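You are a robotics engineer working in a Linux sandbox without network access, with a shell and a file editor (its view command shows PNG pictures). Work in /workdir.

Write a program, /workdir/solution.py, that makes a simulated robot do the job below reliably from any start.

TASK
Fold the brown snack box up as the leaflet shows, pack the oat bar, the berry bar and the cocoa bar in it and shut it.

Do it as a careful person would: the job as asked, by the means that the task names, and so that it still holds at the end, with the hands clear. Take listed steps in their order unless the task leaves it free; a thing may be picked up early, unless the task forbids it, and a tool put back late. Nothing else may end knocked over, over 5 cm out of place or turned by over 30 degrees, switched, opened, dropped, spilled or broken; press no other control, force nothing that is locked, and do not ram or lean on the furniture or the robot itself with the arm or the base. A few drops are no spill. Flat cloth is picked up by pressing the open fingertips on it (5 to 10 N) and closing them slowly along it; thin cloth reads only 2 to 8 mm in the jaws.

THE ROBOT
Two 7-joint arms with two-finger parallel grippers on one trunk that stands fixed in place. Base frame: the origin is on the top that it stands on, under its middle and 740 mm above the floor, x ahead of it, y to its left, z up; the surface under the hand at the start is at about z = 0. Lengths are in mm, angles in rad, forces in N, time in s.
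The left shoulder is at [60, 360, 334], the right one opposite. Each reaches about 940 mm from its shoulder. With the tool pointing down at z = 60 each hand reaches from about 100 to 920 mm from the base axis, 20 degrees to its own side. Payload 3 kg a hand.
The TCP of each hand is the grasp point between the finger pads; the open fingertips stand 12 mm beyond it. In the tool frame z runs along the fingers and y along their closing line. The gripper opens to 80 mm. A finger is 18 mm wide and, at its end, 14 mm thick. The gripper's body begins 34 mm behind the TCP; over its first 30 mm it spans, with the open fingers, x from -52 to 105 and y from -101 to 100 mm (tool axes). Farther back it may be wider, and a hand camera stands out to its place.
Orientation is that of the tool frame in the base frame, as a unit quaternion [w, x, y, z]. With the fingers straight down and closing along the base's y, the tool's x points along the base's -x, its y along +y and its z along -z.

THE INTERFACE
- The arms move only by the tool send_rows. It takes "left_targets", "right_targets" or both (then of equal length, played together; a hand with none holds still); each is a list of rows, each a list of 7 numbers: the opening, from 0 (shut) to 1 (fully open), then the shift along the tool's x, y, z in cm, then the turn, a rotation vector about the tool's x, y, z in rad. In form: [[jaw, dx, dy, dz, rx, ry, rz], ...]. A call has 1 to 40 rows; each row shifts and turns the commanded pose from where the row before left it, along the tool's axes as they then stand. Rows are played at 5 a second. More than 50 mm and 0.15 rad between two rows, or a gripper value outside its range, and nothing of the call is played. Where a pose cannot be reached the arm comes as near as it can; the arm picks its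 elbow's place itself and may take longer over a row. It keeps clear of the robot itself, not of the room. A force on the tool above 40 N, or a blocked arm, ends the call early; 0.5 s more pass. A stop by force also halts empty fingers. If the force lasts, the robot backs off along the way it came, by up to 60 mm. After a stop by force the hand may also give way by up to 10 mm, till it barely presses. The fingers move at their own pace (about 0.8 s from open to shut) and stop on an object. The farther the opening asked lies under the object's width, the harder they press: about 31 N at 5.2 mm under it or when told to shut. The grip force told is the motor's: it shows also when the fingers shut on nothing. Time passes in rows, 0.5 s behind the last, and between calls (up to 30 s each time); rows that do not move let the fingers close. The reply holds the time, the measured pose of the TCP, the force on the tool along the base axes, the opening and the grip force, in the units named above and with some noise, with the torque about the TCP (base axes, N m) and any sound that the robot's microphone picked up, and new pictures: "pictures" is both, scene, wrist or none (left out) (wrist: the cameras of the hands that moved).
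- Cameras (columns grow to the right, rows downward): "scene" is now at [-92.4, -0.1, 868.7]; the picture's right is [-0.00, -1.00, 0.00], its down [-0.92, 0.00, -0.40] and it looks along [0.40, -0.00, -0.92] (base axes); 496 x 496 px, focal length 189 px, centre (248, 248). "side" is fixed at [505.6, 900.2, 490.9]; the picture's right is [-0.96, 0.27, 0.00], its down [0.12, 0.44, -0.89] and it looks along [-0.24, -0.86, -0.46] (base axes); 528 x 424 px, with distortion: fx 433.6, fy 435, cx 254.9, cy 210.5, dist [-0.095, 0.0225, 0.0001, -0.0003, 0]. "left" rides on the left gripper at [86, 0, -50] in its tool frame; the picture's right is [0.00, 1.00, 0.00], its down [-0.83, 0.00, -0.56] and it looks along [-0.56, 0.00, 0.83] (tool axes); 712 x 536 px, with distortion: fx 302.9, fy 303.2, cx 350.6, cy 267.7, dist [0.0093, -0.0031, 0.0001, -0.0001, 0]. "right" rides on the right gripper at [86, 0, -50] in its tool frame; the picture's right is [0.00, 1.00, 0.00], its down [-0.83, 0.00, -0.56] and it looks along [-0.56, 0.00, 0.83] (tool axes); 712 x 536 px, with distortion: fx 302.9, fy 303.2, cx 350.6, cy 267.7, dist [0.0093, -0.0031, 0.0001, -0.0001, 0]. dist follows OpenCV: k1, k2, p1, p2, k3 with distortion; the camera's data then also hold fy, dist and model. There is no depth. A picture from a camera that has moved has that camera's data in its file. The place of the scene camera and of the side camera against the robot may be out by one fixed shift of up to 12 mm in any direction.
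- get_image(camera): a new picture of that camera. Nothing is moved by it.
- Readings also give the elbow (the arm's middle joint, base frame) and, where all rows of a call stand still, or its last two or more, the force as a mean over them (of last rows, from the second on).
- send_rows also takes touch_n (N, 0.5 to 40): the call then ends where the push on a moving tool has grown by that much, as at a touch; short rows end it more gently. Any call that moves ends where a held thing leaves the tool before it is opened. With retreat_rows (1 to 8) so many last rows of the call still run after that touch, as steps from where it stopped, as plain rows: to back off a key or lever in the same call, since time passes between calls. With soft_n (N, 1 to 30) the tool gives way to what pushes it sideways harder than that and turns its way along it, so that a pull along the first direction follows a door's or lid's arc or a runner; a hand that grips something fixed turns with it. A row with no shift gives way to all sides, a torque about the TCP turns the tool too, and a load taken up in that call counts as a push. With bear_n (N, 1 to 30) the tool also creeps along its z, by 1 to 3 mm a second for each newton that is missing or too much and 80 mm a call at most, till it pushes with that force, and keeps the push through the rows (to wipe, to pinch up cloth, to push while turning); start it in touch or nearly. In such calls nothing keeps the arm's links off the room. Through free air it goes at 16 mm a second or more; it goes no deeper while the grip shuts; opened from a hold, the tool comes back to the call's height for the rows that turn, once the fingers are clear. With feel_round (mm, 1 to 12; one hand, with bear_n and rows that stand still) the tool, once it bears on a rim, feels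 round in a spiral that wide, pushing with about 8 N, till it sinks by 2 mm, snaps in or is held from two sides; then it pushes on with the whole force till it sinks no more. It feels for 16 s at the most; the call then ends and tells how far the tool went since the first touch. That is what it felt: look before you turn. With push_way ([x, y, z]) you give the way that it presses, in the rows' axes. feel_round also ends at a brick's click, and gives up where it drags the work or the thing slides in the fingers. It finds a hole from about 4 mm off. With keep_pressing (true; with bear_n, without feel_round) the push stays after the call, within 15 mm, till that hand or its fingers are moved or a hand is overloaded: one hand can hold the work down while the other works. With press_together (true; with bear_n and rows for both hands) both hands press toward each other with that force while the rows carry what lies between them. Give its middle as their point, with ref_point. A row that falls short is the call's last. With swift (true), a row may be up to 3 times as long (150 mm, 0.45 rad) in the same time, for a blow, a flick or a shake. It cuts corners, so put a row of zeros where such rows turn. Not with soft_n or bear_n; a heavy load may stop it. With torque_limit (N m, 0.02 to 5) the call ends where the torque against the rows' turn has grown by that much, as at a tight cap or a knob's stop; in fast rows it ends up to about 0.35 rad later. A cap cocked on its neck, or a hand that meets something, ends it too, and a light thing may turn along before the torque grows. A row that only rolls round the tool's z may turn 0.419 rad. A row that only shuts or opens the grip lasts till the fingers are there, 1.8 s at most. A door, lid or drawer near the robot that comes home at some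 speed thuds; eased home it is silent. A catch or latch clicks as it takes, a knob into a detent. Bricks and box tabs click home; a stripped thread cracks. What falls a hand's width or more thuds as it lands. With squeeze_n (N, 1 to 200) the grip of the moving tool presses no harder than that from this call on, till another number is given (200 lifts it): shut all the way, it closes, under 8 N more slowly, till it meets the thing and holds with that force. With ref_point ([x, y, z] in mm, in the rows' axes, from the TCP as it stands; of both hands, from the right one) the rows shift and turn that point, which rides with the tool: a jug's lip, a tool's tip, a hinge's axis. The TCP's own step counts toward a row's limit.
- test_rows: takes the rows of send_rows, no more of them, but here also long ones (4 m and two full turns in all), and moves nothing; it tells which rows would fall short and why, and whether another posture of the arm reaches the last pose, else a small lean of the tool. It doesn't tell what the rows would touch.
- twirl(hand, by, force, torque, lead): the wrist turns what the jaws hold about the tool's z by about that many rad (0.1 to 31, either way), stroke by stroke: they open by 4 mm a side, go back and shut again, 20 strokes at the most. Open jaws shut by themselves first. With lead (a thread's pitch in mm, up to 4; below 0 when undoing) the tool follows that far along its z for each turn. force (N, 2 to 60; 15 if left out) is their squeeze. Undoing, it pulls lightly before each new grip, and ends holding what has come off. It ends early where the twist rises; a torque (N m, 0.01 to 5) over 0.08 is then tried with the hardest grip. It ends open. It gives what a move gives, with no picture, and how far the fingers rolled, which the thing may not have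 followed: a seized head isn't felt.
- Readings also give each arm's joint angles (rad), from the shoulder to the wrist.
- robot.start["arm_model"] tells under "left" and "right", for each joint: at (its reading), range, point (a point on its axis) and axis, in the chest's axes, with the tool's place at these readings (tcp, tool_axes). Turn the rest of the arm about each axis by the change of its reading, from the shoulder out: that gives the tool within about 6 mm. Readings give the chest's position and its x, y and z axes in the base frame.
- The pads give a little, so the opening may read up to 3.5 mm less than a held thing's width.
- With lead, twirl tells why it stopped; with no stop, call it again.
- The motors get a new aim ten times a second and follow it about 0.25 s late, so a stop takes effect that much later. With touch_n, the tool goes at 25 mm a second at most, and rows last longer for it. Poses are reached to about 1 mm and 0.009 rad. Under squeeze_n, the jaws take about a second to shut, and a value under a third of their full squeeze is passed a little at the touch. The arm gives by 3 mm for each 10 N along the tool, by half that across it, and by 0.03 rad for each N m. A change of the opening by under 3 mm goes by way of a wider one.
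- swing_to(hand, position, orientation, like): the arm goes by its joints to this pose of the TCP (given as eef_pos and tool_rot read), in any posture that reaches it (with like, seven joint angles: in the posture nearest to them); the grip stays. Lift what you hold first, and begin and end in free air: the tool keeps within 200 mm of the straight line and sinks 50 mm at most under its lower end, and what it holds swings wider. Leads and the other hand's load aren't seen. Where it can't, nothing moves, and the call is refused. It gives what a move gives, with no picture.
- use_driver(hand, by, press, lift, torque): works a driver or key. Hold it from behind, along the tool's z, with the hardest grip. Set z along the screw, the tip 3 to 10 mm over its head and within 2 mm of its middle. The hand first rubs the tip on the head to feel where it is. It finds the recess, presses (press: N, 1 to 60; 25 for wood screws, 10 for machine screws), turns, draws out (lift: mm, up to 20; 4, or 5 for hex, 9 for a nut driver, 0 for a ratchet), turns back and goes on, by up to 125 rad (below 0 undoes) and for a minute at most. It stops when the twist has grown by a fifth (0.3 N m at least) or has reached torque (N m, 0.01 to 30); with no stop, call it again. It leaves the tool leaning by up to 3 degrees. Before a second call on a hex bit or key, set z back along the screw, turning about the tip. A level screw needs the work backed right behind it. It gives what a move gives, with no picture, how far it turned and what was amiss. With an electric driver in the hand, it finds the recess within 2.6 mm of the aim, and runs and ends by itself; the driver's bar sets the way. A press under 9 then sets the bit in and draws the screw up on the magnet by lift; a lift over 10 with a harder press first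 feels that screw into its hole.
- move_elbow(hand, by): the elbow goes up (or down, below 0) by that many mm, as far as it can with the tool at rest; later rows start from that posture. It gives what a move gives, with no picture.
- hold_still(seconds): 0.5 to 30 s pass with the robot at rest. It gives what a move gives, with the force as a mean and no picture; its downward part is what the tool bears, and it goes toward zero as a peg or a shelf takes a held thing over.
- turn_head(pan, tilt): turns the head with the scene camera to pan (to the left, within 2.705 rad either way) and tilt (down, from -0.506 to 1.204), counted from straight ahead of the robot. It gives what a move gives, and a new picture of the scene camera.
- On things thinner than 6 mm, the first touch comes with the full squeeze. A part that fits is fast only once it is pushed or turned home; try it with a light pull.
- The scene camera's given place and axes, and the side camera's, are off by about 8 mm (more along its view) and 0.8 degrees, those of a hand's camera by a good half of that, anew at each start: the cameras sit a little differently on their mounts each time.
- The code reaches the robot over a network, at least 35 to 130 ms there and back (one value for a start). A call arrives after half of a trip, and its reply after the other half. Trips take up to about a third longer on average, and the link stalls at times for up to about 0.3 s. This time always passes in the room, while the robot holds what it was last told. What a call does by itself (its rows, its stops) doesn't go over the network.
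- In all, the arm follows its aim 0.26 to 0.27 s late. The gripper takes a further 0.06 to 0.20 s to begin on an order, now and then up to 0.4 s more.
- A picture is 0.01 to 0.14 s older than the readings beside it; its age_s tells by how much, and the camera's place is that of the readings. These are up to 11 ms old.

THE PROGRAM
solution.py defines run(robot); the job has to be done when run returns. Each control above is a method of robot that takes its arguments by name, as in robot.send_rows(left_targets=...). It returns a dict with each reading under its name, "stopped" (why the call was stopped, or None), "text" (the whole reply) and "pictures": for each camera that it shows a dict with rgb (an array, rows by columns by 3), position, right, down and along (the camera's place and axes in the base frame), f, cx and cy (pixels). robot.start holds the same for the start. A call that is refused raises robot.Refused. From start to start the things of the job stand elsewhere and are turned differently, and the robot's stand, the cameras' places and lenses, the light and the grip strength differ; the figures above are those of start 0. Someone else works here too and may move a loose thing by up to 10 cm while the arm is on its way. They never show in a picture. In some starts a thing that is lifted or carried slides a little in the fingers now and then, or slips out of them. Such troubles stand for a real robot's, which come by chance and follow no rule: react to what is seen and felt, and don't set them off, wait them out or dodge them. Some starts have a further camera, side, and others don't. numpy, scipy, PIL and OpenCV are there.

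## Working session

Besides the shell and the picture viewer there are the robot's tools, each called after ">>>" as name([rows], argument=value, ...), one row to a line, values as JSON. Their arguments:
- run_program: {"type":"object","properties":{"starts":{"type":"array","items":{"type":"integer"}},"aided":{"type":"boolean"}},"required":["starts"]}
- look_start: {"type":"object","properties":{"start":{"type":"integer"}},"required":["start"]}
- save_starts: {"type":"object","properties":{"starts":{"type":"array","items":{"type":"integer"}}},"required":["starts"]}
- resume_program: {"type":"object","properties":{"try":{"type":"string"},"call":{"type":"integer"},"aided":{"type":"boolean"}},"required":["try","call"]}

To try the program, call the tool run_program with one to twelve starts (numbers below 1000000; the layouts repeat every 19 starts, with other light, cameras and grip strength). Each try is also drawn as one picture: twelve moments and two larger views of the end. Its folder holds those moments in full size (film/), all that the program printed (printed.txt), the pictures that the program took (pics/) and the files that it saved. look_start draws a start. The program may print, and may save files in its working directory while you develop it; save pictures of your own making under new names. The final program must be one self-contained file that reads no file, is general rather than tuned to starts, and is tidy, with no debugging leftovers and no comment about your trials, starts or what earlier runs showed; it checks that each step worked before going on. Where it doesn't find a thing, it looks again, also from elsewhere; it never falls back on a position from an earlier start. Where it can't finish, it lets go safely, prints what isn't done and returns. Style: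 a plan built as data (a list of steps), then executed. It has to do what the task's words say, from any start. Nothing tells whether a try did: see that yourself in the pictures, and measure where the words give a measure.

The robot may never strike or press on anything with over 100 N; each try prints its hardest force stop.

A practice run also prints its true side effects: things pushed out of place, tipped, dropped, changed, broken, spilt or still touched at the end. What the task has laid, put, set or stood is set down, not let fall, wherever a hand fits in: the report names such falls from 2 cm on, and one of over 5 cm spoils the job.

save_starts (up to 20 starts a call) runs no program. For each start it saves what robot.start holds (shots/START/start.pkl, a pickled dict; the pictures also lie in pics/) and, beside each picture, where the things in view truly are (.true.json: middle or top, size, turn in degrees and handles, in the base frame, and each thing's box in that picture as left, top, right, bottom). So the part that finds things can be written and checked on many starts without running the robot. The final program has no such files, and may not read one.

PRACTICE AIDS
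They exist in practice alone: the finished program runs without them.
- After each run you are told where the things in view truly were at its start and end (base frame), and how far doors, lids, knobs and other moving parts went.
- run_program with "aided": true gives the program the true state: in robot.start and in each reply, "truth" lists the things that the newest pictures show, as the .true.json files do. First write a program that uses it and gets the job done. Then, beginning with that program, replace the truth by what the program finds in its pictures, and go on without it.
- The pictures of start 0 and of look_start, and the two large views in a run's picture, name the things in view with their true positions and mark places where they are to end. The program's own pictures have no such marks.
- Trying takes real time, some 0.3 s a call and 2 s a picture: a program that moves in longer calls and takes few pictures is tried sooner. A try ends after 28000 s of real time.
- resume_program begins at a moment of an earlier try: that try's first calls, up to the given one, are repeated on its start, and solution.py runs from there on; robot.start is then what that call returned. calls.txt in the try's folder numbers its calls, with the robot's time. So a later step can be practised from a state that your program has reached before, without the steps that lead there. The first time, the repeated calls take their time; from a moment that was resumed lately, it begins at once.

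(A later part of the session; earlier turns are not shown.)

```bash
cd /workdir; cat arms.py
```

```text
# ---------------------------------------------------------------- moving

TIP = 12.2          # the fingertips stand this far beyond the TCP
LEAST_ROOM = 6


def parked(hand, position, azimuth):
    p, R = vec(*position)[None], down(azimuth)[None]
    return solve(hand, p, R, usual_posture(hand, p, R, 0), pull=8)[0][0]


PARKED = {'left': parked('left', (280, 530, 380), 160), 'right': parked('right', (330, -378, 370), 180)}


class Arms:
    """Moves the two arms and keeps track of what they were last told."""

    def __init__(self, robot, room):
        self.robot, self.room, self.reply = robot, room, robot.start
        self.jaw = {hand: round(min(1.0, self.width(hand) / 80), 1) for hand in OTHER}
        self.aim = {hand: self.pose(hand) for hand in OTHER}
        self.begun = {hand: self.joints(hand) for hand in OTHER}
        self.engaged, self.clicks = set(), 0
        self.random = np.random.default_rng(0)

    def pose(self, hand):
        w, x, y, z = self.reply[hand + '_tool_rot']
        return vec(*self.reply[hand + '_eef_pos']), Rotation.from_quat([x, y, z, w]).as_matrix()

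    def joints(self, hand):
        return vec(*self.reply[hand + '_joint angles'])

    def force(self, hand):
        return vec(*self.reply[hand + '_contact_force'])

    def width(self, hand):
        return self.reply[hand + '_width']

    def body(self, hand):
        return spheres(hand, self.joints(hand)[None], self.jaw[hand])[0]

    def rows(self, hand, poses, step):
        """Rows from the last aim through the poses; a pose's third item is a new opening."""
        last, rows = self.aim[hand], []
        for pose in poses:
            part = between(last, pose, step)
            jaws = np.linspace(self.jaw[hand], pose[2] if len(pose) > 2 else self.jaw[hand], len(part) + 1)[1:]
            for jaw, (p, R) in zip(jaws, part):
                rows.append([float(x) for x in (jaw, *((p - last[0]) @ last[1] / 10), *rotvec(last[1].T @ R))])
                last = (p, R)
            self.jaw[hand] = float(jaws[-1])
        return rows

    def move(self, hand, *poses, step=40, still=0, push=None, may_stop=False, **options):
        """Takes the tool through the poses; tells whether it got to the end."""
        rows = self.rows(hand, poses, step)
        rows += [[self.jaw[hand], 0, 0, 0, 0, 0, 0]] * still
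        if push is not None:
            options['push_way'] = [float(x) for x in push @ self.aim[hand][1]]
        stopped = None
        while rows and not stopped:
            self.reply = self.robot.send_rows(**{hand + '_targets': rows[:40]}, pictures='none', **options)
            stopped = self.reply['stopped'] or ('out of reach' in self.reply['text'] and 'out of reach')
            self.clicks += sum(line.count('click') for line in self.reply['text'].split('\n') if 'heard' in line)
            rows = rows[40:]
        wanted = poses[-1][:2] if poses else self.aim[hand]
        (p, R), force = self.pose(hand), self.force(hand)
        loaded = norm(force) > 2
        if loaded:
            p = p - R @ (vec(0.15, 0.15, 0.3) * (force @ R))
        if stopped:
            self.aim[hand] = (p, R if norm(rotvec(R.T @ wanted[1])) > 0.02 else wanted[1])
        elif 'bear_n' in options or (norm(force) < 12 and np.abs(p - wanted[0]).max() > 1.6):
            self.aim[hand] = (p, wanted[1])
        else:
            self.aim[hand] = wanted
        if stopped and not may_stop:
            if stopped == 'out of reach':
                self.room.failed.append((hand, self.begun[hand]))
            raise Trouble(f'the {hand} hand was stopped: {stopped}')
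        return not stopped

    def shift(self, hand, by, **options):
        p, R = self.aim[hand]
        return self.move(hand, (p + by, R), **options)

    def grip(self, hand, jaw, **options):
        if jaw != self.jaw[hand] or options:
            self.jaw[hand] = jaw
            self.move(hand, still=1, **options)

    def wait(self, seconds):
        self.reply = self.robot.hold_still(seconds=seconds)

    def release(self, hand):
        if hand in self.engaged:
            self.engaged.discard(hand)
            self.shift(hand, 14 * Z, may_stop=True)

    def rise(self, hand, height=85):
        self.release(hand)
        for _ in range(3):
            if self.aim[hand][0][2] > height - 2 or self.shift(hand, Z * (height - self.aim[hand][0][2]), may_stop=True):
                return

    def routes(self, hand, goal, search, vias=(), margin=26, ceiling=2000):
        """Lists of postures that lead to the goal by free straight joint moves, simple ones first."""
        start, other = self.joints(hand), self.body(OTHER[hand])

        def gaps(Q):
            S, found = self.room.gaps(hand, Q, self.jaw[hand])
            return np.array([found.pop('joints') + 20, arms_apart(S, other), ceiling - S[:, -2, 2], *found.values()])

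        at_ends = gaps(np.array([start, goal])).min(1, keepdims=True)
        need = np.minimum(np.minimum(at_ends - 3, 0.65 * at_ends), margin)

        def free(a, b):
            Q = np.linspace(a, b, int(np.abs(b - a).max() / 0.04) + 2)
            return (gaps(Q[len(Q) // 8::len(Q) // 4 + 1]) >= need).all() and (gaps(Q) >= need).all()

        def escapes(q):
            (p, R), side = tool_pose(hand, q), np.sign(BASE[hand][1])
            steps = np.array([(0, 0, 60), (0, 0, 130), (0, 0, 220), (60, 0, 130), (0, 100 * side, 60),
                              (60, 120 * side, 150), (80, 0, 260), (0, -50 * side, 100)])
            Q, reached = solve(hand, p + steps, np.tile(R, (len(steps), 1, 1)), np.tile(q, (len(steps), 1)))
            Q = [*Q[reached]] + [q + vec(0, -a, 0, -b, 0, a + b, 0) for a, b in ((0.3, 0), (0.35, 0.25), (0.6, 0.4))]
            return [[q]] + [[q, higher] for higher in Q if free(q, higher)]

        def shortened(path):
            k = next(k for k in range(len(path) - 1, 0, -1) if k == 1 or free(path[0], path[k]))
            return [path[k]] + (shortened(path[k:]) if k < len(path) - 1 else [])

        if free(start, goal):
            yield [goal]
        for via in vias:
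            path = [start, *via, goal]
            if all(free(a, b) for a, b in zip(path, path[1:])):
                yield shortened(path)
        trees = escapes(start), escapes(goal)
        joined = [a + b[::-1] for a in trees[0] for b in trees[1]][1:]
        for path in sorted(joined, key=lambda path: norm(np.diff(path, axis=0)).sum() + 0.3 * len(path)):
            if all(free(a, b) for a, b in zip(path, path[1:])):
                yield path[1:]
        for k in range(2000 if search else 0):
            mine, yours = trees[k % 2], trees[1 - k % 2]
            path = mine[self.random.integers(len(mine))]
            path = path + [path[-1] + self.random.normal(0, 0.25, 7)]
            if free(*path[-2:]):
                mine.append(path)
                mate = min(yours, key=lambda p: norm(p[-1] - path[-1]))
                if free(path[-1], mate[-1]):
                    a, b = (mate, path) if k % 2 else (path, mate)
                    yield shortened(a + b[::-1])

    def leg(self, hand, goal):
        """One straight joint move; a short one goes by rows where the robot will not swing."""
        start, (p, R) = self.joints(hand), tool_pose(hand, goal)
        x, y, z, w = Rotation.from_matrix(R).as_quat().tolist()
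        try:
            self.reply = self.robot.swing_to(hand=hand, position=p.tolist(), orientation=[w, x, y, z], like=goal.tolist())
        except self.robot.Refused:
            return np.abs(goal - start).max() < 0.7 and self.move(
                hand, *[tool_pose(hand, q) for q in np.linspace(start, goal, 7)[1:]], may_stop=True)
        self.aim[hand] = self.pose(hand)
        if self.reply['stopped']:
            raise Trouble(f'the {hand} arm was stopped: {self.reply["stopped"]}')
        return True

    def try_swing(self, hand, goal, search=False):
        if np.abs(self.joints(hand) - goal).max() < 0.02:
            return True
        routes = self.routes(hand, goal, search)
        for _ in range(5):
            route, before = next(routes, None), self.joints(hand)
            if route is None:
                break
            if all(self.leg(hand, q) for q in route):
                return True
            if np.abs(self.joints(hand) - before).max() > 0.05:
                routes = self.routes(hand, goal, search)
        if search:
            self.room.failed.append((hand, goal))
        return False

    def swing(self, hand, goal):
        other = OTHER[hand]
        if self.try_swing(hand, goal):
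            return
        if other not in self.engaged:
            self.rise(other)
            self.try_swing(other, PARKED[other])
        if not self.try_swing(hand, goal, search=True):
            raise Trouble(f'no free way for the {hand} arm')

    def glide(self, hand, goal):
        """Like a swing, but low and in short legs, through the lane between the robot and the leaflet."""
        Q = np.linspace(self.joints(hand), goal, 8)
        F = frames(hand, Q)[:, 8]
        line, vias = np.linspace(F[0, :3, 3], F[-1, :3, 3], 8), []
        for up, x in product((0, 50, 100), (300, 275, 250, 340)):
            lane = np.maximum(x, 60 + np.sqrt(np.maximum(0, (x + 25) ** 2 - (line[:, 1] - BASE[hand][1]) ** 2)))
            via, reached = solve(hand, np.c_[lane, line[:, 1], line[:, 2] + up], F[:, :3, :3], Q)
            vias += [via[reached], via[1:-1][reached[1:-1]]]
        route = next((route for above in (70, 160, 900)
                      for route in self.routes(hand, goal, above > 100, vias, 12, line[:, 2].max() + above)), None)
        if route is None:
            raise Trouble(f'no free way for the {hand} arm')
        for a, b in zip([Q[0]] + route, route):
            for q in np.linspace(a, b, int(np.abs(b - a).max() / 0.5) + 2)[1:]:
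                p, R = tool_pose(hand, q)
                p[2] = max(p[2], line[:, 2].min())
                if not self.leg(hand, solve(hand, p[None], R[None], q[None])[0][0]):
                    raise Trouble(f'no free way for the {hand} arm')

    def park(self, hand):
        self.rise(hand)
        self.swing(hand, PARKED[hand])

    def begin(self, track):
        """Brings a hand to the start of its track, with the other arm out of the way."""
        hand, other = track.way.hand, OTHER[track.way.hand]
        self.rise(hand)
        if other not in self.engaged and arms_apart(track.spheres, self.body(other)).min() < 40:
            self.park(other)
        self.grip(hand, track.way.jaw)
        self.swing(hand, track.Q[0])
        self.begun[hand] = track.Q[0]
        return hand

    def options(self, ways, ignore=()):
        """The tracks for these ways that leave room for the other arm, best first."""
        found = []
        for track in self.room.tracks([w for w in ways if w.hand not in self.engaged], ignore):
            other = OTHER[track.way.hand]
            body = self.body(other) if other in self.engaged else spheres(other, PARKED[other][None], 1)[0]
            found.append(track._replace(room=min(track.room, arms_apart(track.spheres, body).min())))
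        return sorted((t for t in found if t.room >= LEAST_ROOM), key=lambda t: -merit(t.room, t.cost))

    def choose(self, ways, ignore=()):
        return next(iter(self.options(ways, ignore)), None)
```

```bash
cd /workdir; cat ways.py
```

```text
# ---------------------------------------------------------------- where the fingers go

Edge = namedtuple('Edge', 'azimuth crease length')
EDGES = {'side+': Edge(0, 86.3, 49), 'side-': Edge(180, 86.3, 49), 'front': Edge(90, 91.5, 101),
         'flap': Edge(-90, 312, 41), 'wing+': Edge(0, 82, 41), 'wing-': Edge(180, 82, 41)}
BACK_CREASE = vec(0, -91.5, 1.5)


def sign_of(name):
    return 1 if name.endswith('+') else -1


def tips_at(box, p, R):
    return box.pose(p - R[:, 2] * TIP, R)


def lies_flat(box, u, v, azimuth):
    """Whether there is flat card under both open fingertips."""
    flat = [np.float32(PANELS[name][3]) for name, (R, _) in box.placements().items() if R[2, 2] > 0.995]
    tips = [vec(u, v, 0) + a * heading(azimuth) + b * heading(azimuth + 90) for a in (-15, 15) for b in (-62, 62)]
    return all(any(cv2.pointPolygonTest(outline, tuple(tip[:2]), False) >= 0 for outline in flat) for tip in tips)


def holding(box, spots, azimuths, leans=(0, -15, -30)):
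    """Ways to press the card down with the open fingertips."""
    return [Way(hand, 1.0, [tips_at(box, vec(u, v, z), down(az, lean)) for z in (70, CARD)], abs(lean) / 10, (u, v, az, lean))
            for (u, v), az in product(spots, azimuths) if lies_flat(box, u, v, az) for lean, hand in product(leans, OTHER)]


def holding_lid(box, spots, azimuths):
    """Ways to press the raised lid down on the table, which tips the tray up."""
    def on_lid(u, v, R, angle, above=0):
        T, R = rot(X, -angle), rot(X, -0.6 * angle) @ R
        p = BACK_CREASE + T @ (vec(u, v, CARD) - BACK_CREASE)
        return tips_at(box, p + Z * (above + 54 * abs(R[:, 1] @ T[:, 2])), R)

    raised = box.angles['back']
    return [Way(hand, 1.0, [on_lid(u, v, down(az, lean), *at) for at in ((raised, 25), (raised,), (raised / 2,), (0,))],
                abs(lean) / 10, (u, v, az, lean))
            for (u, v), az, lean, hand in product(spots, azimuths, (0, -15, -30), OTHER)]


class Lifter:
    """The flat side of the shut fingers, facing the free edge of a panel."""

    def __init__(self, box, edge, along, flipped):
        self.box, self.edge, self.along = box, edge, along
        self.R = rot(Z, edge.azimuth) @ rot(Y, -1.5) @ rot(X, 4) @ down(180 * flipped)
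        self.face = vec(8.7 if flipped else -8.7, 0, TIP)
        self.inward = -box.R @ heading(edge.azimuth)

    def pose(self, out, z):
        """The face's lower edge that far out from the crease and that high."""
        azimuth = self.edge.azimuth
        p = heading(azimuth) * (self.edge.crease + out) + heading(azimuth + 90) * self.along + Z * z
        return self.box.pose(p - self.R @ self.face, self.R)

    def place(self, p, R):
        p = self.box.local(p + R @ self.face)
        return p @ heading(self.edge.azimuth) - self.edge.crease, p[2]

    def folding(self, angle):
        """First the face pushes the panel's edge, then the fingertip its outside, at last straight down."""
        length = self.edge.length
        if angle < 80:
            return self.pose(length * cos(angle), length * sin(angle) - 10)
        radius = (length - 8) * (cos(136) / cos(angle) if angle > 136 else 1)
        return self.pose(radius * cos(angle) + 1.5 * sin(angle), 1.5 + radius * sin(angle) - 1.5 * cos(angle))


def lifting(box, name, alongs, end):
    edge, ways = EDGES[name], []
    for along, flipped, hand in product(alongs, (0, 1), OTHER):
        lifter = Lifter(box, edge, along, flipped)
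        ways.append(Way(hand, 0.0, [lifter.pose(edge.length + 6, 70), lifter.pose(edge.length + 6, 1), lifter.pose(*end)],
                        abs(along - np.mean(alongs)) / 20 + 3 * flipped, (along, flipped)))
    return ways


def side_ways(box, name):
    s = sign_of(name)
    spots = [(-s * d, v) for d in (30, 60) for v in (-60, -30, 0, 30, 60)]
    return (lifting(box, name, (-65, -35, 0, 35, 65), (-30, 30)), holding(box, spots, (0, 25, -25, 180, 155, 205)),
            lambda lifter, holder: max(0, abs(lifter[0] * s - holder[1]) - 25) / 3)


def peg(box, name, angle, azimuth, lean, z=16):
    """The shut fingers against the outside of an ear that stands at that angle."""
    su, sv, R = sign_of(name), 1 if name.startswith('front') else -1, down(azimuth, lean)
    along, normal = vec(-su * sin(angle), sv * cos(angle), 0), vec(-su * cos(angle), -sv * sin(angle), 0)
    radius = np.interp(angle, (10, 60), (51 + 3 * sv, 40))
    p = vec(su * 88, sv * 88, z + TIP) + along * radius - normal * (np.abs(normal @ R) @ vec(9.5, 16, 0) + 1.5)
    return box.pose(p, R)


def ear_ways(box, name, start, top):
    corner = vec(*PANELS[name][1])
    sweep = [(start, 70), *product(np.linspace(start, top, 5), [16])]
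    pegs = [Way(hand, 0.0, [peg(box, name, a, az, lean, z) for a, z in sweep],
                abs(lean) / 3, (az, lean)) for az, lean, hand in product(range(0, 360, 30), (0, 12, -12), OTHER)]
    spots = [spot for spot in product((-50, -20, 20, 50), (-210, -170, -115, -50, 0, 50, 115, 145))
             if 130 < norm(spot - corner) < 290]
    return (pegs, holding(box, spots, range(0, 360, 45), (0, -20)),
            lambda _, holder: max(0, norm(holder[:2] - corner) - 190) / 10)


def front_ways(box):
    return lifting(box, 'front', (-12, 0, 12), (-42, 50)), holding(box, [(u, -58) for u in (-20, 0, 20)], (-90,), (0,))


def inner_wall(front, top, inner, along):
    """A point on the inner wall's outside, as distance from the front crease and height."""
    total = front + top + inner
    return (47 * heading(front) + 7.1 * heading(front + top) + along * heading(total) + 1.5 * heading(total - 90)
            + 1.5 * Y)[:2]


def fork(box, u, azimuth, inner, outer, z):
    """Jaws astride the front wall, their pads that far outside its crease."""
    return (*tips_at(box, vec(u, 91.5 + (inner + outer) / 2, z), down(azimuth)), (outer - inner) / 80)


def fork_ways(box):
    forks = [Way(hand, 0.5, [fork(box, u, az, out, out + 40, z)[:2] for out, z in ((70, 110), (70, 72), (-25, 50), (-30, 20))],
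                 abs(u) / 10, (u, az)) for u, az, hand in product((-48, -25, 0, 25, 48), (0, 180), OTHER)]
    return (forks, holding(box, list(product((-20, 0, 20), (-118, -170))), (90, -90), (0, -20)),
            lambda _, holder: abs(holder[1] + 118) / 8)


def tipping(box, u, azimuth, angle, z=36):
    """A hand on the front wall, with the tray tipped that far about the back crease."""
    R = rot(X, angle)
    return box.pose(BACK_CREASE + R @ (vec(u, 88, z) - BACK_CREASE), R @ down(azimuth))


def tipping_ways(box):
    return [Way(hand, 0.5, [tipping(box, u, az, 0, 85)] + [tipping(box, u, az, a) for a in (0, 30, 60, 90)],
                abs(u) / 10, (u, az)) for u, az, hand in product((-30, 0, 30), (0, 180), OTHER)]


def lid_pressed(box):
    return box.folded({'floor': box.angles['back'], 'lid': 0})


def righting_ways(box):
    """The shut hand comes down on a tray that has stayed tipped."""
    return [Way(hand, 0.0, [box.pose((0, 5, z), down(azimuth)) for z in (215, 75)]) for azimuth, hand in product((90, -90), OTHER)]


def lid_part_ways(box, name):
    if name == 'flap':
        return (lifting(box, name, (-30, 0, 30), (-15, 25)),
                holding_lid(box, list(product((-15, 0, 15), (-180, -205))), (90, -90)))
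    s = sign_of(name)
    return (lifting(box, name, (-270 * s, -240 * s, -210 * s), (-25, 12)),
            holding_lid(box, list(product((-30 * s, -55 * s), (-245, -225))), (0, 25, -25, 180, 155, 205)),
            lambda lifter, holder: max(0, abs(lifter[0] * s - holder[1]) - 20) / 3)


# The lid's way over: angles of the back wall and the lid, the finger's distance from the lid's crease, the hand's tilt.
LID_WAY = [(5, 0, 162, 45), (28, 0, 162, 45), (41, 2, 162, 45), (53, 3, 162, 45), (68, 6, 150, 45), (80, 14, 148, 45), (88, 26, 120, 45),
           (90, 38, 68, 45), (90, 48, 66, 45), (90, 59, 67, 42), (90, 65, 68, 39), (90, 79, 68, 31.5), (90, 90, 68, 29.5)]


def pusher(box, u, azimuth, lean, total, behind=0, above=0):
    """The open jaws at the lid's outside: the front finger pushes it, the rear one ends behind the back wall."""
    back, _, reach, tilt = (np.interp(total, [b + a for b, a, _, _ in LID_WAY], column) for column in zip(*LID_WAY))
    R, across = rot(X, tilt) @ rot(Y, lean) @ down(azimuth), rot(X, tilt) @ Y
    normal, along = rot(X, -total) @ -Z, rot(X, -total) @ -Y
    p = BACK_CREASE + vec(u, -behind, above) + rot(X, -back) @ (-47 * Y) + normal * (1.5 + 8.7 * abs(normal @ R[:, 0]))
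    if total < 60:
        p += 174.5 * along + rot(X, tilt - 15) @ (-11 * Z) - 14.3 * across
    else:
        p += reach * along + normal * 14.3 * max(0, -normal @ across)
    jaw = np.interp(total, (12, 28), (0, 1))
    return (*tips_at(box, p - 40 * jaw * across, R), jaw)


def tucker(box, u, v, z, lean=25):
    """The shut fingers before the box; v and z are those of the lower edge that faces it."""
    R = down(90, lean)
    return tips_at(box, vec(u, v, z) + 8.7 * R[:, 0], R)


def on_flap(box, u, total, flap, off=0, reach=22):
    a = 180 - total
    p = vec(-91.5, 48.5, 0) + 173 * heading(a) + reach * heading(a - flap) + (1.5 + off) * heading(a - flap + 90)
    return tucker(box, u, p[0], p[1])


def lid_path(box):
    """Total angles and offsets for the pusher; a lid that stands up by itself is met from behind."""
    start = box.angles['back'] + box.angles['lid']
    if start > 70:
        return [(138, 190, 75), (138, 190), (138, 90), (138,)]
    return [(start, 25, 75), (start, 25), (start,)] + [(b + a,) for b, a, _, _ in LID_WAY if start + 5 < b + a <= 138]


def shutting_ways(box):
    pushers = [Way('right', 1.0, [pusher(box, *how, *at)[:2] for at in lid_path(box) + [(180,)]], abs(how[0]) / 4 + how[2] / 2, how)
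               for how in product((-20, 0, 20), (0, 180), (0, 10, 20))]
    tuckers = [Way('left', 0.0, [tucker(box, u, v, z, 30) for v, z in ((140, 125), (125, 45), (93.5, 40))]
                   + [tucker(box, u, 78, 55)], abs(u) / 10, u) for u in (-20, 0, 20)]
    return pushers, tuckers


def stops(box, goal, count):
    """The box on its way to the goal, never nearer to the leaflet than need be."""
    way = [box.moved(box.xy + (goal.xy - box.xy) * k / count, box.yaw + (goal.yaw - box.yaw) * k / count)
           for k in range(count + 1)]
    for stop in way[1:-1]:
        stop.xy[0] -= max(0, stop.outline()[:, 0].max() - max(410, box.outline()[:, 0].max(), goal.outline()[:, 0].max()))
    return way


def trailed(box, spot, stiffness, by):
    """Where the blank gets to when one spot of it is drawn along: it trails behind like a cart."""
    arm, yaw = spot + 65 * Y, box.yaw
    for _ in range(6):
        yaw += math.degrees(np.cross(rot(Z, yaw) @ arm, by / 6)[2] / (arm @ arm + stiffness))
    return box.moved(box.at(*spot) + by - rot(Z, yaw) @ spot, yaw)


def sliding_ways(box, goal):
    """One corner of the shut fingers pressed on a flat panel; strokes that end nearer the goal cost less."""
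    def miss(end):
        return (norm(end.xy - goal.xy) / 4 + 2 * max(0, abs(end.yaw - goal.yaw) - 17)
                + max(0, end.outline()[:, 0].max() - 410))

    ways = []
    for name, (R, _) in box.placements().items():
        outline = np.array(PANELS[name][3])
        middle, half = (outline.min(0) + outline.max(0)) / 2, np.ptp(outline, axis=0) / 2
        spread = [(-50, 0, 50) if size > 80 else (0,) for size in half]
        for offset, longest in product(product(*spread), (170, 70)) if R[2, 2] > 0.995 and half.min() > 15 else ():
            spot = vec(*middle + offset, 0)
            by = box.moved(goal.xy, np.clip(box.yaw, goal.yaw - 12, goal.yaw + 12)).at(*spot) - box.at(*spot)
            by *= min(1, longest / max(norm(by), 1))
            end = trailed(box, spot, 150 ** 2 + 11 * half @ half, by)
            if miss(end) < miss(box) - 1.5:
                tip, cost = box.at(*spot) + CARD * Z, miss(end)
                ways += [Way(hand, 0.0, [(p + 65 * Z, R), (p, R), (p + 1.08 * by, R), (p + by + 70 * Z, R)], cost, end)
                         for azimuth, hand in product(range(0, 360, 45), OTHER)
                         for R in [down(azimuth, -10, 8)] for p in [tip - R @ vec(-8.7, 14.3, TIP)]]
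    return ways


def hooking_ways(box, by):
    """The open fingers behind the shut box's far wall, to draw it toward the robot."""
    return [Way(hand, 1.0, [tips_at(box, vec(u, 0, z), down(*attitude)) for u, z in ((104, 100), (104, 39), (100 - by, 39))])
            for attitude, hand in product(((180, 10), (0, -10)), OTHER)]


def on_wall(box, u, v, azimuth, z):
    return box.pose((u, v, z), down(azimuth))


def carrying_ways(box, goal):
    walls, way = [sign_of(name) for name in ('side+', 'side-') if box.angles[name] > 65], stops(box, goal, 4)
    return [Way(hand, 0.5, [on_wall(stop, s * 89, v, az, z) for stop, z in ((box, 85), *product(way, [low]), (goal, 85))],
                abs(v) / 20 + (low - 36) / 4 + max(0, *(-np.sign(BASE[hand][1]) * stop.at(s * 89, v, 0)[1] - 100 for stop in way)) / 4,
                (s * 89, v, az, low))
            for s, v, az, low, hand in product(walls, (-50, 0, 50), (90, -90), (36, 45), OTHER)]


def on_leaflet(xy, yaw, side, back=0, before=0, lift=0):
    """The jaws astride the middle of the leaflet's top edge, or that far back from it and before the sheet."""
    up = vec(0.477, 0, 0.879) / math.hypot(0.477, 0.879)
    R = rot(Z, yaw) @ np.c_[side * Y, np.cross(-up, side * Y), -up]
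    return np.r_[xy, lift] + rot(Z, yaw) @ (vec(49, 0, 264) + up * (back - 18) + np.cross(up, Y) * before), R


def leaflet_ways(place, goal):
    return [Way(hand, 0.8, [on_leaflet(*at, side, back, 12) for at, back in ((place, 70), (place, 0), (goal, 0), (goal, 70))],
                4 * (side * BASE[hand][1] < 0), side) for side, hand in product((1, -1), OTHER)]


# Where a bar lies: the middle of its underside and the direction of its length.
Place = namedtuple('Place', 'x y z yaw')


def block(place, size):
    return rot(Z, place.yaw), vec(*place[:3]) + Z * size[2] / 2, size / 2


def footprint(place, length=BAR[0], width=BAR[1]):
    grid = np.array(list(product(np.linspace(-0.5, 0.5, 13), np.linspace(-0.5, 0.5, 7), (0,))))
    return vec(*place[:3]) + grid * (length, width, 0) @ rot(Z, place.yaw).T


def reaches_into(place, area, margin=8):
    corners = footprint(place, *(BAR[:2] + 2 * margin))[[0, 6, 90, 84], :2]
    return cv2.intersectConvexConvex(area, np.float32(corners))[0] > 0


def on_bar(place, lean=0, above=0):
    return vec(*place[:3]) + Z * (7 + TIP + above + 6 * abs(sin(lean))), down(place.yaw, lean)


def bar_ways(places, leans, hands, lift):
    """The jaws across a bar that lies, or is to lie, at one of the places; these come with their costs."""
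    return [Way(hand, 0.65, [on_bar(turned, lean, above) for above in (max(lift, 70), 0, lift)], cost + abs(lean) / 4, (turned, lean))
            for (place, cost), turn, lean, hand in product(places, (0, 180), leans, hands)
            for turned in [place._replace(yaw=place.yaw + turn)]]


def dragging_ways(place, by):
    """The shut fingertips pressed on the middle of a bar's top."""
    top = vec(*place[:3]) + Z * BAR[2]
    return [Way(hand, 0.0, [(p - R @ vec(8.7 * np.sign(lean), 0, TIP), R) for p in (top + 65 * Z, top, top + by)],
                abs(lean) / 4 + 3 * bool(turn % 180 - 90))
            for turn, lean, hand in product(range(0, 360, 45), (0, 20, -20, 35, -35), OTHER) for R in [down(place.yaw + turn, lean)]]


def viewing_ways(target, distance, hands):
    """Ways to have a hand's camera look at the target from that far, best from straight above."""
    return [Way(hand, 1.0, [(target - R @ (distance * vec(-sin(24), 0, cos(24)) + vec(86, 0, -50)), R)], (lean + 24) / 2, az)
            for hand, az, lean in product(hands, range(0, 360, 30), (-24, -5, 15)) for R in [down(az, lean)]]
```

```bash
cd /workdir; sed -n 1,350p job.py
```

```text
# ---------------------------------------------------------------- the job

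ATTEMPTS = 6
LEAFLET_ASIDE = 512         # the leaflet stands this far out while the box is folded
WORK_AREA = [(0, -425), (425, -425), (425, 345), (0, 345)]
SURVEY = [(330, 440), (400, -450), (230, 0), (200, 520), (200, -520), (480, 250), (480, -250), (200, 250), (200, -250)]
BAR_IGNORES = ('box', 'ahead')
PACKING = (316, 33, 0)      # where the box is packed and shut
OPEN_BOX = Box(PACKING, 0, {'side+': 90, 'side-': 90, 'back': 32, 'flap': 60, 'wing+': 92, 'wing-': 92})
IN_TRAY = {'oat': (-62, -62), 'berry': (0, -25), 'cocoa': (38, 38)}     # v where a bar is set down and where it ends


class Job:
    def __init__(self, robot):
        self.room = Room()
        self.arms = Arms(robot, self.room)
        self.eyes = Eyes(self.arms)
        self.places, self.leaflet_home, self.first_views, self.overview = {}, None, [], (None, [])

    @property
    def box(self):
        return self.room.box

    # ---- looking

    def view(self, targets, distance=300, hands=OTHER, azimuth=None):
        """A picture of one of the targets by a hand's camera, if one can get there."""
        def effort(way):
            (p, R), (q, S) = way.poses[0], self.arms.aim[way.hand]
            return norm(p - q) / 60 + (3 * norm(rotvec(R.T @ S)) if azimuth is None else abs(wrap(way.detail - azimuth)) / 3)

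        ways = [way._replace(cost=way.cost + effort(way)) for target in targets for way in viewing_ways(target, distance, hands)]
        for _ in range(3):
            track = self.arms.choose(ways)
            if track:
                self.arms.park(OTHER[track.way.hand])
                self.arms.rise(track.way.hand)
                self.arms.grip(track.way.hand, 1.0)
                if self.arms.try_swing(track.way.hand, track.Q[0], search=True):
                    return self.eyes.take(track.way.hand)
        return []

    def viewpoints(self):
        """Pictures of the table from ever other places."""
        for hand in OTHER:
            self.arms.park(hand)
        if self.overview[0] is not self.arms.reply:
            self.overview = (self.arms.reply, self.eyes.take('scene', *OTHER))
        yield self.overview[1]
        for target in SURVEY:
            yield self.view([vec(*target, 0)], 400) + self.eyes.take('scene')

    def search(self, what, find):
        for views in self.viewpoints():
            found = find(views)
            if found is not None:
                return found
        raise Trouble(f'the {what} is nowhere to be seen')

    def locate_bar(self, name):
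        self.note(name, self.search(f'{name} bar', lambda views: self.eyes.find_thing(views, name)))

    def note(self, name, place):
        self.places[name], self.room.things[name] = place, block(place, SIZES[name])
        if self.in_tray(place):
            del self.room.things[name]

    def in_tray(self, place):
        return self.box.angles['front'] > 60 and np.abs(self.box.local(vec(*place[:3]))).max() < 90

    def confirm(self, *hands, panels=(), within=8):
        """Makes sure that the box still lies where the hands have come to, and takes its exact place."""
        def stayed(box, within):
            return box and norm(box.xy - before.xy) < within and abs(box.yaw - before.yaw) < within / 2.5

        before, views = self.box, self.eyes.take(*hands)
        box = self.eyes.fit_box(views, before, panels)
        if not stayed(box, 3.5):
            box = self.eyes.fit_box(views + self.eyes.take('scene'), before, panels)
        self.room.box = box or before
        if not stayed(box, within):
            raise Trouble('the box is not where it was')

    def recognise(self, views, panels=(), expected=None):
        return (self.eyes.fit_box(views, self.box, panels, expected, 0.9, thorough=True)
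                or self.eyes.find_box(views, self.box, panels, expected))

    def inspect(self, panels=(), expected=None):
        """Looks at the box from above and measures those creases."""
        for azimuth, distance in ((None, 300), (90, 330), (180, 380)):
            points = self.box.outline(panels or ['floor'])
            target = (points.min(0) + points.max(0) + self.box.at(0, 0, 0)) / 3 * (1, 1, 0) + 30 * Z
            views = self.view([target], distance, azimuth=azimuth) + self.eyes.take('scene')
            box = self.recognise(views, panels, expected)
            if box:
                self.room.box = box
                return
            self.right_tray(views)
        self.room.box = self.search('box', lambda views: self.recognise(views, panels, expected))

    def right_tray(self, views):
        """The open box can also rest on its lid; if it does, presses the tray down again."""
        standing = self.box
        tipped = 10 < standing.angles['back'] < 60 and self.eyes.find_box(views, lid_pressed(standing), ('floor',))
        if tipped and tipped.angles['floor'] > 10:
            self.room.box = tipped
            track = self.arms.choose(righting_ways(tipped), ('box',))
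            try:
                if track:
                    hand = self.arms.begin(track)
                    self.arms.move(hand, track.way.poses[1], touch_n=12, may_stop=True)
                    self.arms.rise(hand, 160)
            finally:
                self.room.box = standing.moved(tipped.xy, tipped.yaw)

    def find_things(self):
        for hand in OTHER:
            self.arms.rise(hand, 360)
        self.room.easel, self.first_views = self.search('leaflet', lambda views: (place := self.eyes.find_leaflet(views)) and (place, views))
        self.leaflet_home = self.room.easel
        self.room.box = self.search('box', lambda views: self.eyes.find_box(views, self.box))
        self.find_wall()

    def find_wall(self):
        self.eyes.table_end = self.search("table's end", self.eyes.find_table)
        self.room.wall = self.eyes.table_end - 32

    def calibrate(self):
        """Views of the flat blank from several sides show how the cameras really sit."""
        self.room.box = self.search('box', lambda views: self.eyes.find_box(views, self.box))
        middles = [self.box.at(u, v, 0) for u, v in ((0, -70), (60, 20), (-60, 20), (60, -160), (-60, -160))]
        corners = [self.box.at(u, v, 0) for u in (95, -95) for v in (150, -145, -300)]
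        views = []
        for hand, (targets, distance, azimuth) in product(OTHER, ((middles, 350, 0), (corners, 150, 90), (middles, 280, 180),
                                                                  (corners, 150, -90), (middles, 230, -90))):
            views += self.view([p for p in targets if p[0] > 90], distance, [hand], azimuth)
        views += next(self.viewpoints())
        box = self.eyes.calibrate(views, self.box)
        if not box:
            raise Trouble('the pictures of the blank do not agree')
        self.room.box, self.leaflet_home = box, self.eyes.find_leaflet(self.first_views) or self.leaflet_home
        self.room.easel = self.search('leaflet', self.eyes.find_leaflet)
        self.find_wall()
        battery = self.eyes.find_thing(views[-3:], 'battery')
        if battery:
            self.note('battery', battery)

    # ---- making room

    def move_leaflet(self, goal):
        arms = self.arms
        for attempt in range(3):
            self.room.easel = xy, yaw = self.search('leaflet', self.eyes.find_leaflet)
            if norm(xy - goal[0]) < 12 + 6 * attempt and abs(yaw - goal[1]) < 3 + attempt:
                return
            track = arms.choose(leaflet_ways((xy, yaw), goal), ('easel', 'ahead'))
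            if not track or attempt == 2:
                raise Trouble('the leaflet does not get to its place')
            hand, side = arms.begin(track), track.way.detail
            seen = self.eyes.find_leaflet(self.eyes.take('scene', OTHER[hand]))
            if seen is None or norm(seen[0] - xy) < 20:
                if arms.move(hand, track.way.poses[1], touch_n=4, may_stop=True):
                    arms.move(hand, (*on_leaflet(xy, yaw, side), 0.3), step=6)
                    arms.grip(hand, 0.0)
                    arms.move(hand, on_leaflet(xy, yaw, side, lift=3), on_leaflet(*goal, side, lift=3),
                              on_leaflet(*goal, side), step=8, may_stop=True)
                    arms.grip(hand, 0.8)
                    arms.shift(hand, on_leaflet(*goal, side, before=12)[0] - on_leaflet(*goal, side)[0])
                arms.shift(hand, -70 * arms.aim[hand][1][:, 2], step=20)
            arms.rise(hand, 340)

    def set_leaflet_aside(self):
        self.move_leaflet((vec(LEAFLET_ASIDE, self.leaflet_home[0][1]), 0))

    def put_leaflet_back(self):
        if self.leaflet_home:
            self.move_leaflet(self.leaflet_home)

    def make_way_for_leaflet(self):
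        """Draws the box toward the robot till the leaflet's place is free."""
        for _ in range(3 * bool(self.leaflet_home)):
            (x, _), yaw = self.leaflet_home
            foot = x - 96.5 - 210 * abs(sin(yaw))
            by = min(self.box.outline()[:, 0].max() + 15 - foot, self.box.xy[0] - 150)
            if by > 10 and self.box.angles['lid'] > 75:
                self.draw_back(by)
            elif by > 10:
                self.bring(self.box.moved(self.box.xy - (by, 0), self.box.yaw))

    def work_area(self):
        return cv2.convexHull(np.float32([*WORK_AREA, *self.box.outline()[:, :2]]))

    def clear_bar(self, name):
        for other in IN_TRAY:
            if other == name or other not in self.places:
                self.locate_bar(other)
        if reaches_into(self.places[name], self.work_area()):
            self.park_bar(name)
            self.locate_bar(name)
            if reaches_into(self.places[name], self.work_area()):
                raise Trouble(f'the {name} bar is still in the way')

    def surroundings(self, name, box):
        """What a bar and the hand on it keep clear of; the folded box counts for a bar that lies outside it."""
        things = {other: block for other, block in self.room.things.items() if other != name}
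        if box.angles['back'] > 10 and not self.in_tray(self.places[name]):
            things.update(lid=box.hull(('lid', 'flap', 'wing+', 'wing-')), tray=box.hull(('floor', 'side+', 'side-')))
        return things

    def clearance(self, name, places):
        outlines, things = np.array([footprint(place) for place in places]) + CARD * Z, self.surroundings(name, self.box)
        gaps = np.minimum(block_gap(outlines, 0, things.values()), easel_gap(outlines, 0, *self.room.easel))
        return np.where(self.eyes.on_table(outlines).all(1), gaps, -99)

    def picks(self, name, leans, lift, places=None, box=None):
        """Tracks to pick a bar up where it lies, or at one of the places."""
        self.room.things.pop(name, None)
        things, self.room.things = self.room.things, self.surroundings(name, box or self.box)
        tracks = self.arms.options(bar_ways([(self.places[name], 0)] if places is None else places, leans, OTHER, lift), BAR_IGNORES)
        self.room.things = things
        return tracks

    def park_bar(self, name):
        """Lays a bar on bare table beside the work, where a hand gets at it easily; else hands it over on the blank."""
        place, area = self.places[name], self.work_area()
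        picks = self.picks(name, (0, 18, -18, 36, -30), 45)
        if not picks:
            return self.drag_bar(name)
        spots = [Place(x, self.eyes.table_end + y, 0, yaw)
                 for x, y, yaw in product(range(190, 570, 30), range(130, TABLE_WIDTH - 50, 30), (0, 90))]
        spots = [(spot, norm(vec(*spot[:2]) - place[:2]) / 25 + max(0, 80 - gap) / 4)
                 for spot, gap in zip(spots, self.clearance(name, spots)) if gap > 35 and not reaches_into(spot, area, 15)
                 and (spot.x < 500 or abs(spot.y - self.room.easel[0][1]) > 420)]
        patches, bare = np.array([footprint(spot, 150, 96) for spot, _ in spots]), False
        for views in self.viewpoints():
            bare = bare | self.eyes.bare(views, patches)
            free = [spot for spot, share in zip(spots, bare.mean(1)) if share > 0.97]
            handy = {t.way.detail[0]._replace(yaw=t.way.detail[0].yaw % 180): t.way.cost
                     for t in self.picks(name, (0,), 65, free, OPEN_BOX) if t.room > 12}
            if self.move_bar(name, picks, list(handy.items()), 45):
                return
        middle = [(Place(x, 0, 0, yaw), 0) for x, yaw in product((280, 340), (0, 90))]
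        if self.box.angles['side+'] > 10 or not self.move_bar(name, picks, middle, 45):
            raise Trouble(f'no free place for the {name} bar')

    def drag_bar(self, name):
        """Draws a bar over the table to where a hand can get astride it."""
        place, ends = self.places[name], []
        for length, direction in product((45, 80), range(0, 360, 30)):
            way = [Place(*vec(*place[:3]) + part * length * heading(direction), place.yaw) for part in np.linspace(0, 1, 6)]
            gaps = self.clearance(name, way)
            if gaps[1:].min() > min(gaps[0] - 1, 5) and gaps[-1] > 12:
                ends.append((way[-1], length / 10 + max(0, 45 - gaps[-1]) / 3))
        for end in dict.fromkeys(pick.way.detail[0][:3] for pick in self.picks(name, (0, 18, -18), 45, ends)):
            track = self.arms.choose(dragging_ways(place, vec(*end) - place[:3]), BAR_IGNORES)
            if track:
                hand = self.arms.begin(track)
                by = vec(*self.confirm_bar(hand, name, place)[:3]) - place[:3]
                return self.drag(hand, *[(p + by, R) for p, R in track.way.poses[1:]], 5)
        raise Trouble(f'the {name} bar is out of reach')

    def confirm_bar(self, hand, name, place):
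        views = self.eyes.take(hand)
        seen = self.eyes.find_thing(views, name) or self.eyes.fit_thing(views, name, [(place.x, place.y, place.yaw)], 35)
        if seen is None or norm(vec(*seen[:2]) - place[:2]) > 30 or abs(wrap(seen.yaw - place.yaw, 180)) > 20:
            raise Trouble(f'the {name} bar is not where it was')
        return seen._replace(yaw=place.yaw + wrap(seen.yaw - place.yaw, 180))

    def move_bar(self, name, picks, goals, lift, follow=lambda hand, goal: goal):
        """Picks a bar up and sets it down at one of the goals; returns the hand, or None if none can."""
        arms = self.arms
        puts = {(hand, lean): arms.options(bar_ways(goals, (lean,), (hand,), lift), BAR_IGNORES)[:40]
                for hand, lean in {(pick.way.hand, pick.way.detail[1]) for pick in picks}}
        pairs = [(merit(min(pick.room, put.room), pick.cost + put.cost + 4 * norm(put.Q[-1] - pick.Q[-1])), pick, put)
                 for pick in picks for put in puts[pick.way.hand, pick.way.detail[1]]]
        if not pairs:
            return None
        _, pick, put = max(pairs, key=lambda pair: pair[0])
        hand, (start, lean) = pick.way.hand, pick.way.detail
        arms.park(OTHER[hand])
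        arms.begin(pick)
        start, goal = self.confirm_bar(hand, name, start), put.way.detail[0]
        arms.move(hand, on_bar(start, lean, 40))
        arms.move(hand, on_bar(start, lean), touch_n=4, may_stop=True)
        arms.grip(hand, 0.0, squeeze_n=16)
        self.room.carrier = hand
        self.check_held(hand, name)
        arms.move(hand, on_bar(start, lean, lift), step=20)
        self.check_held(hand, name)
        arms.glide(hand, put.Q[-1])
        goal = follow(hand, goal)
        self.check_held(hand, name)
        arms.move(hand, on_bar(goal, lean, lift), on_bar(goal, lean, 24), step=20)
        arms.move(hand, on_bar(goal, lean, -1), touch_n=3, may_stop=True)
        self.set_down(hand)
        self.note(name, goal)
        return hand

    def check_held(self, hand, name):
        if self.arms.width(hand) < 12:
            raise Trouble(f'the {name} bar is not in the fingers')

    def set_down(self, hand):
        self.room.carrier = None
        self.arms.grip(hand, min(1.0, (max(self.arms.width(hand), 34) + 12) / 80), squeeze_n=200)
        self.arms.rise(hand)

    def bring(self, goal):
        """Takes the box to where both hands can work on it; with a wall to grip, that goes exactly."""
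        walled, battery = self.box.angles['side+'] > 65, self.places.get('battery')
        while battery and block_gap(footprint(battery, *BATTERY[:2]) + CARD * Z, 0, goal.blocks()) < 10:
            goal = goal.moved(goal.xy - (5, 0), goal.yaw)
        for _ in range(10):
            if norm(goal.xy - self.box.xy) < 9 and abs(goal.yaw - self.box.yaw) < (2.5 if walled else 24):
                return
            (self.carry if walled else self.slide)(goal)
        raise Trouble('the box does not get to its place')

    def reach_box(self, ways, ignore=(), within=15):
        """Has a hand ready for the best of these ways, which it returns."""
        track = self.arms.choose(ways, ignore)
        if not track:
            raise Trouble('no hand gets at the box')
        self.confirm(self.arms.begin(track), within=within)
        return track.way

    def drag(self, hand, start, end, force):
        """Presses the fingertips on a thing and slides it over the table."""
        arms = self.arms
        arms.move(hand, (start[0] + 5 * Z, start[1]))
        arms.move(hand, still=10, bear_n=force, push=-Z)
        arms.shift(hand, end[0] - start[0], step=4, bear_n=force, push=-Z, may_stop=True)
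        arms.rise(hand, start[0][2] + 70)

    def slide(self, goal):
        way = self.reach_box(sliding_ways(self.box, goal), within=8)
        self.drag(way.hand, *way.poses[1:3], 10)
        self.room.box = way.detail
        self.inspect()

    def carry(self, goal):
        arms = self.arms
        way = self.reach_box([way._replace(cost=way.cost + 40 * (parts - 1), detail=(*way.detail, parts))
                              for parts in (1, 2, 4) for way in carrying_ways(self.box, stops(self.box, goal, parts)[1])])
        hand, (*grip, parts) = way.hand, way.detail
        end = stops(self.box, goal, parts)[1]
        count = math.ceil(max(norm(end.xy - self.box.xy) / 15, abs(end.yaw - self.box.yaw) / 4, 1))
        path = [on_wall(stop, *grip) for stop in stops(self.box, end, count)]
```

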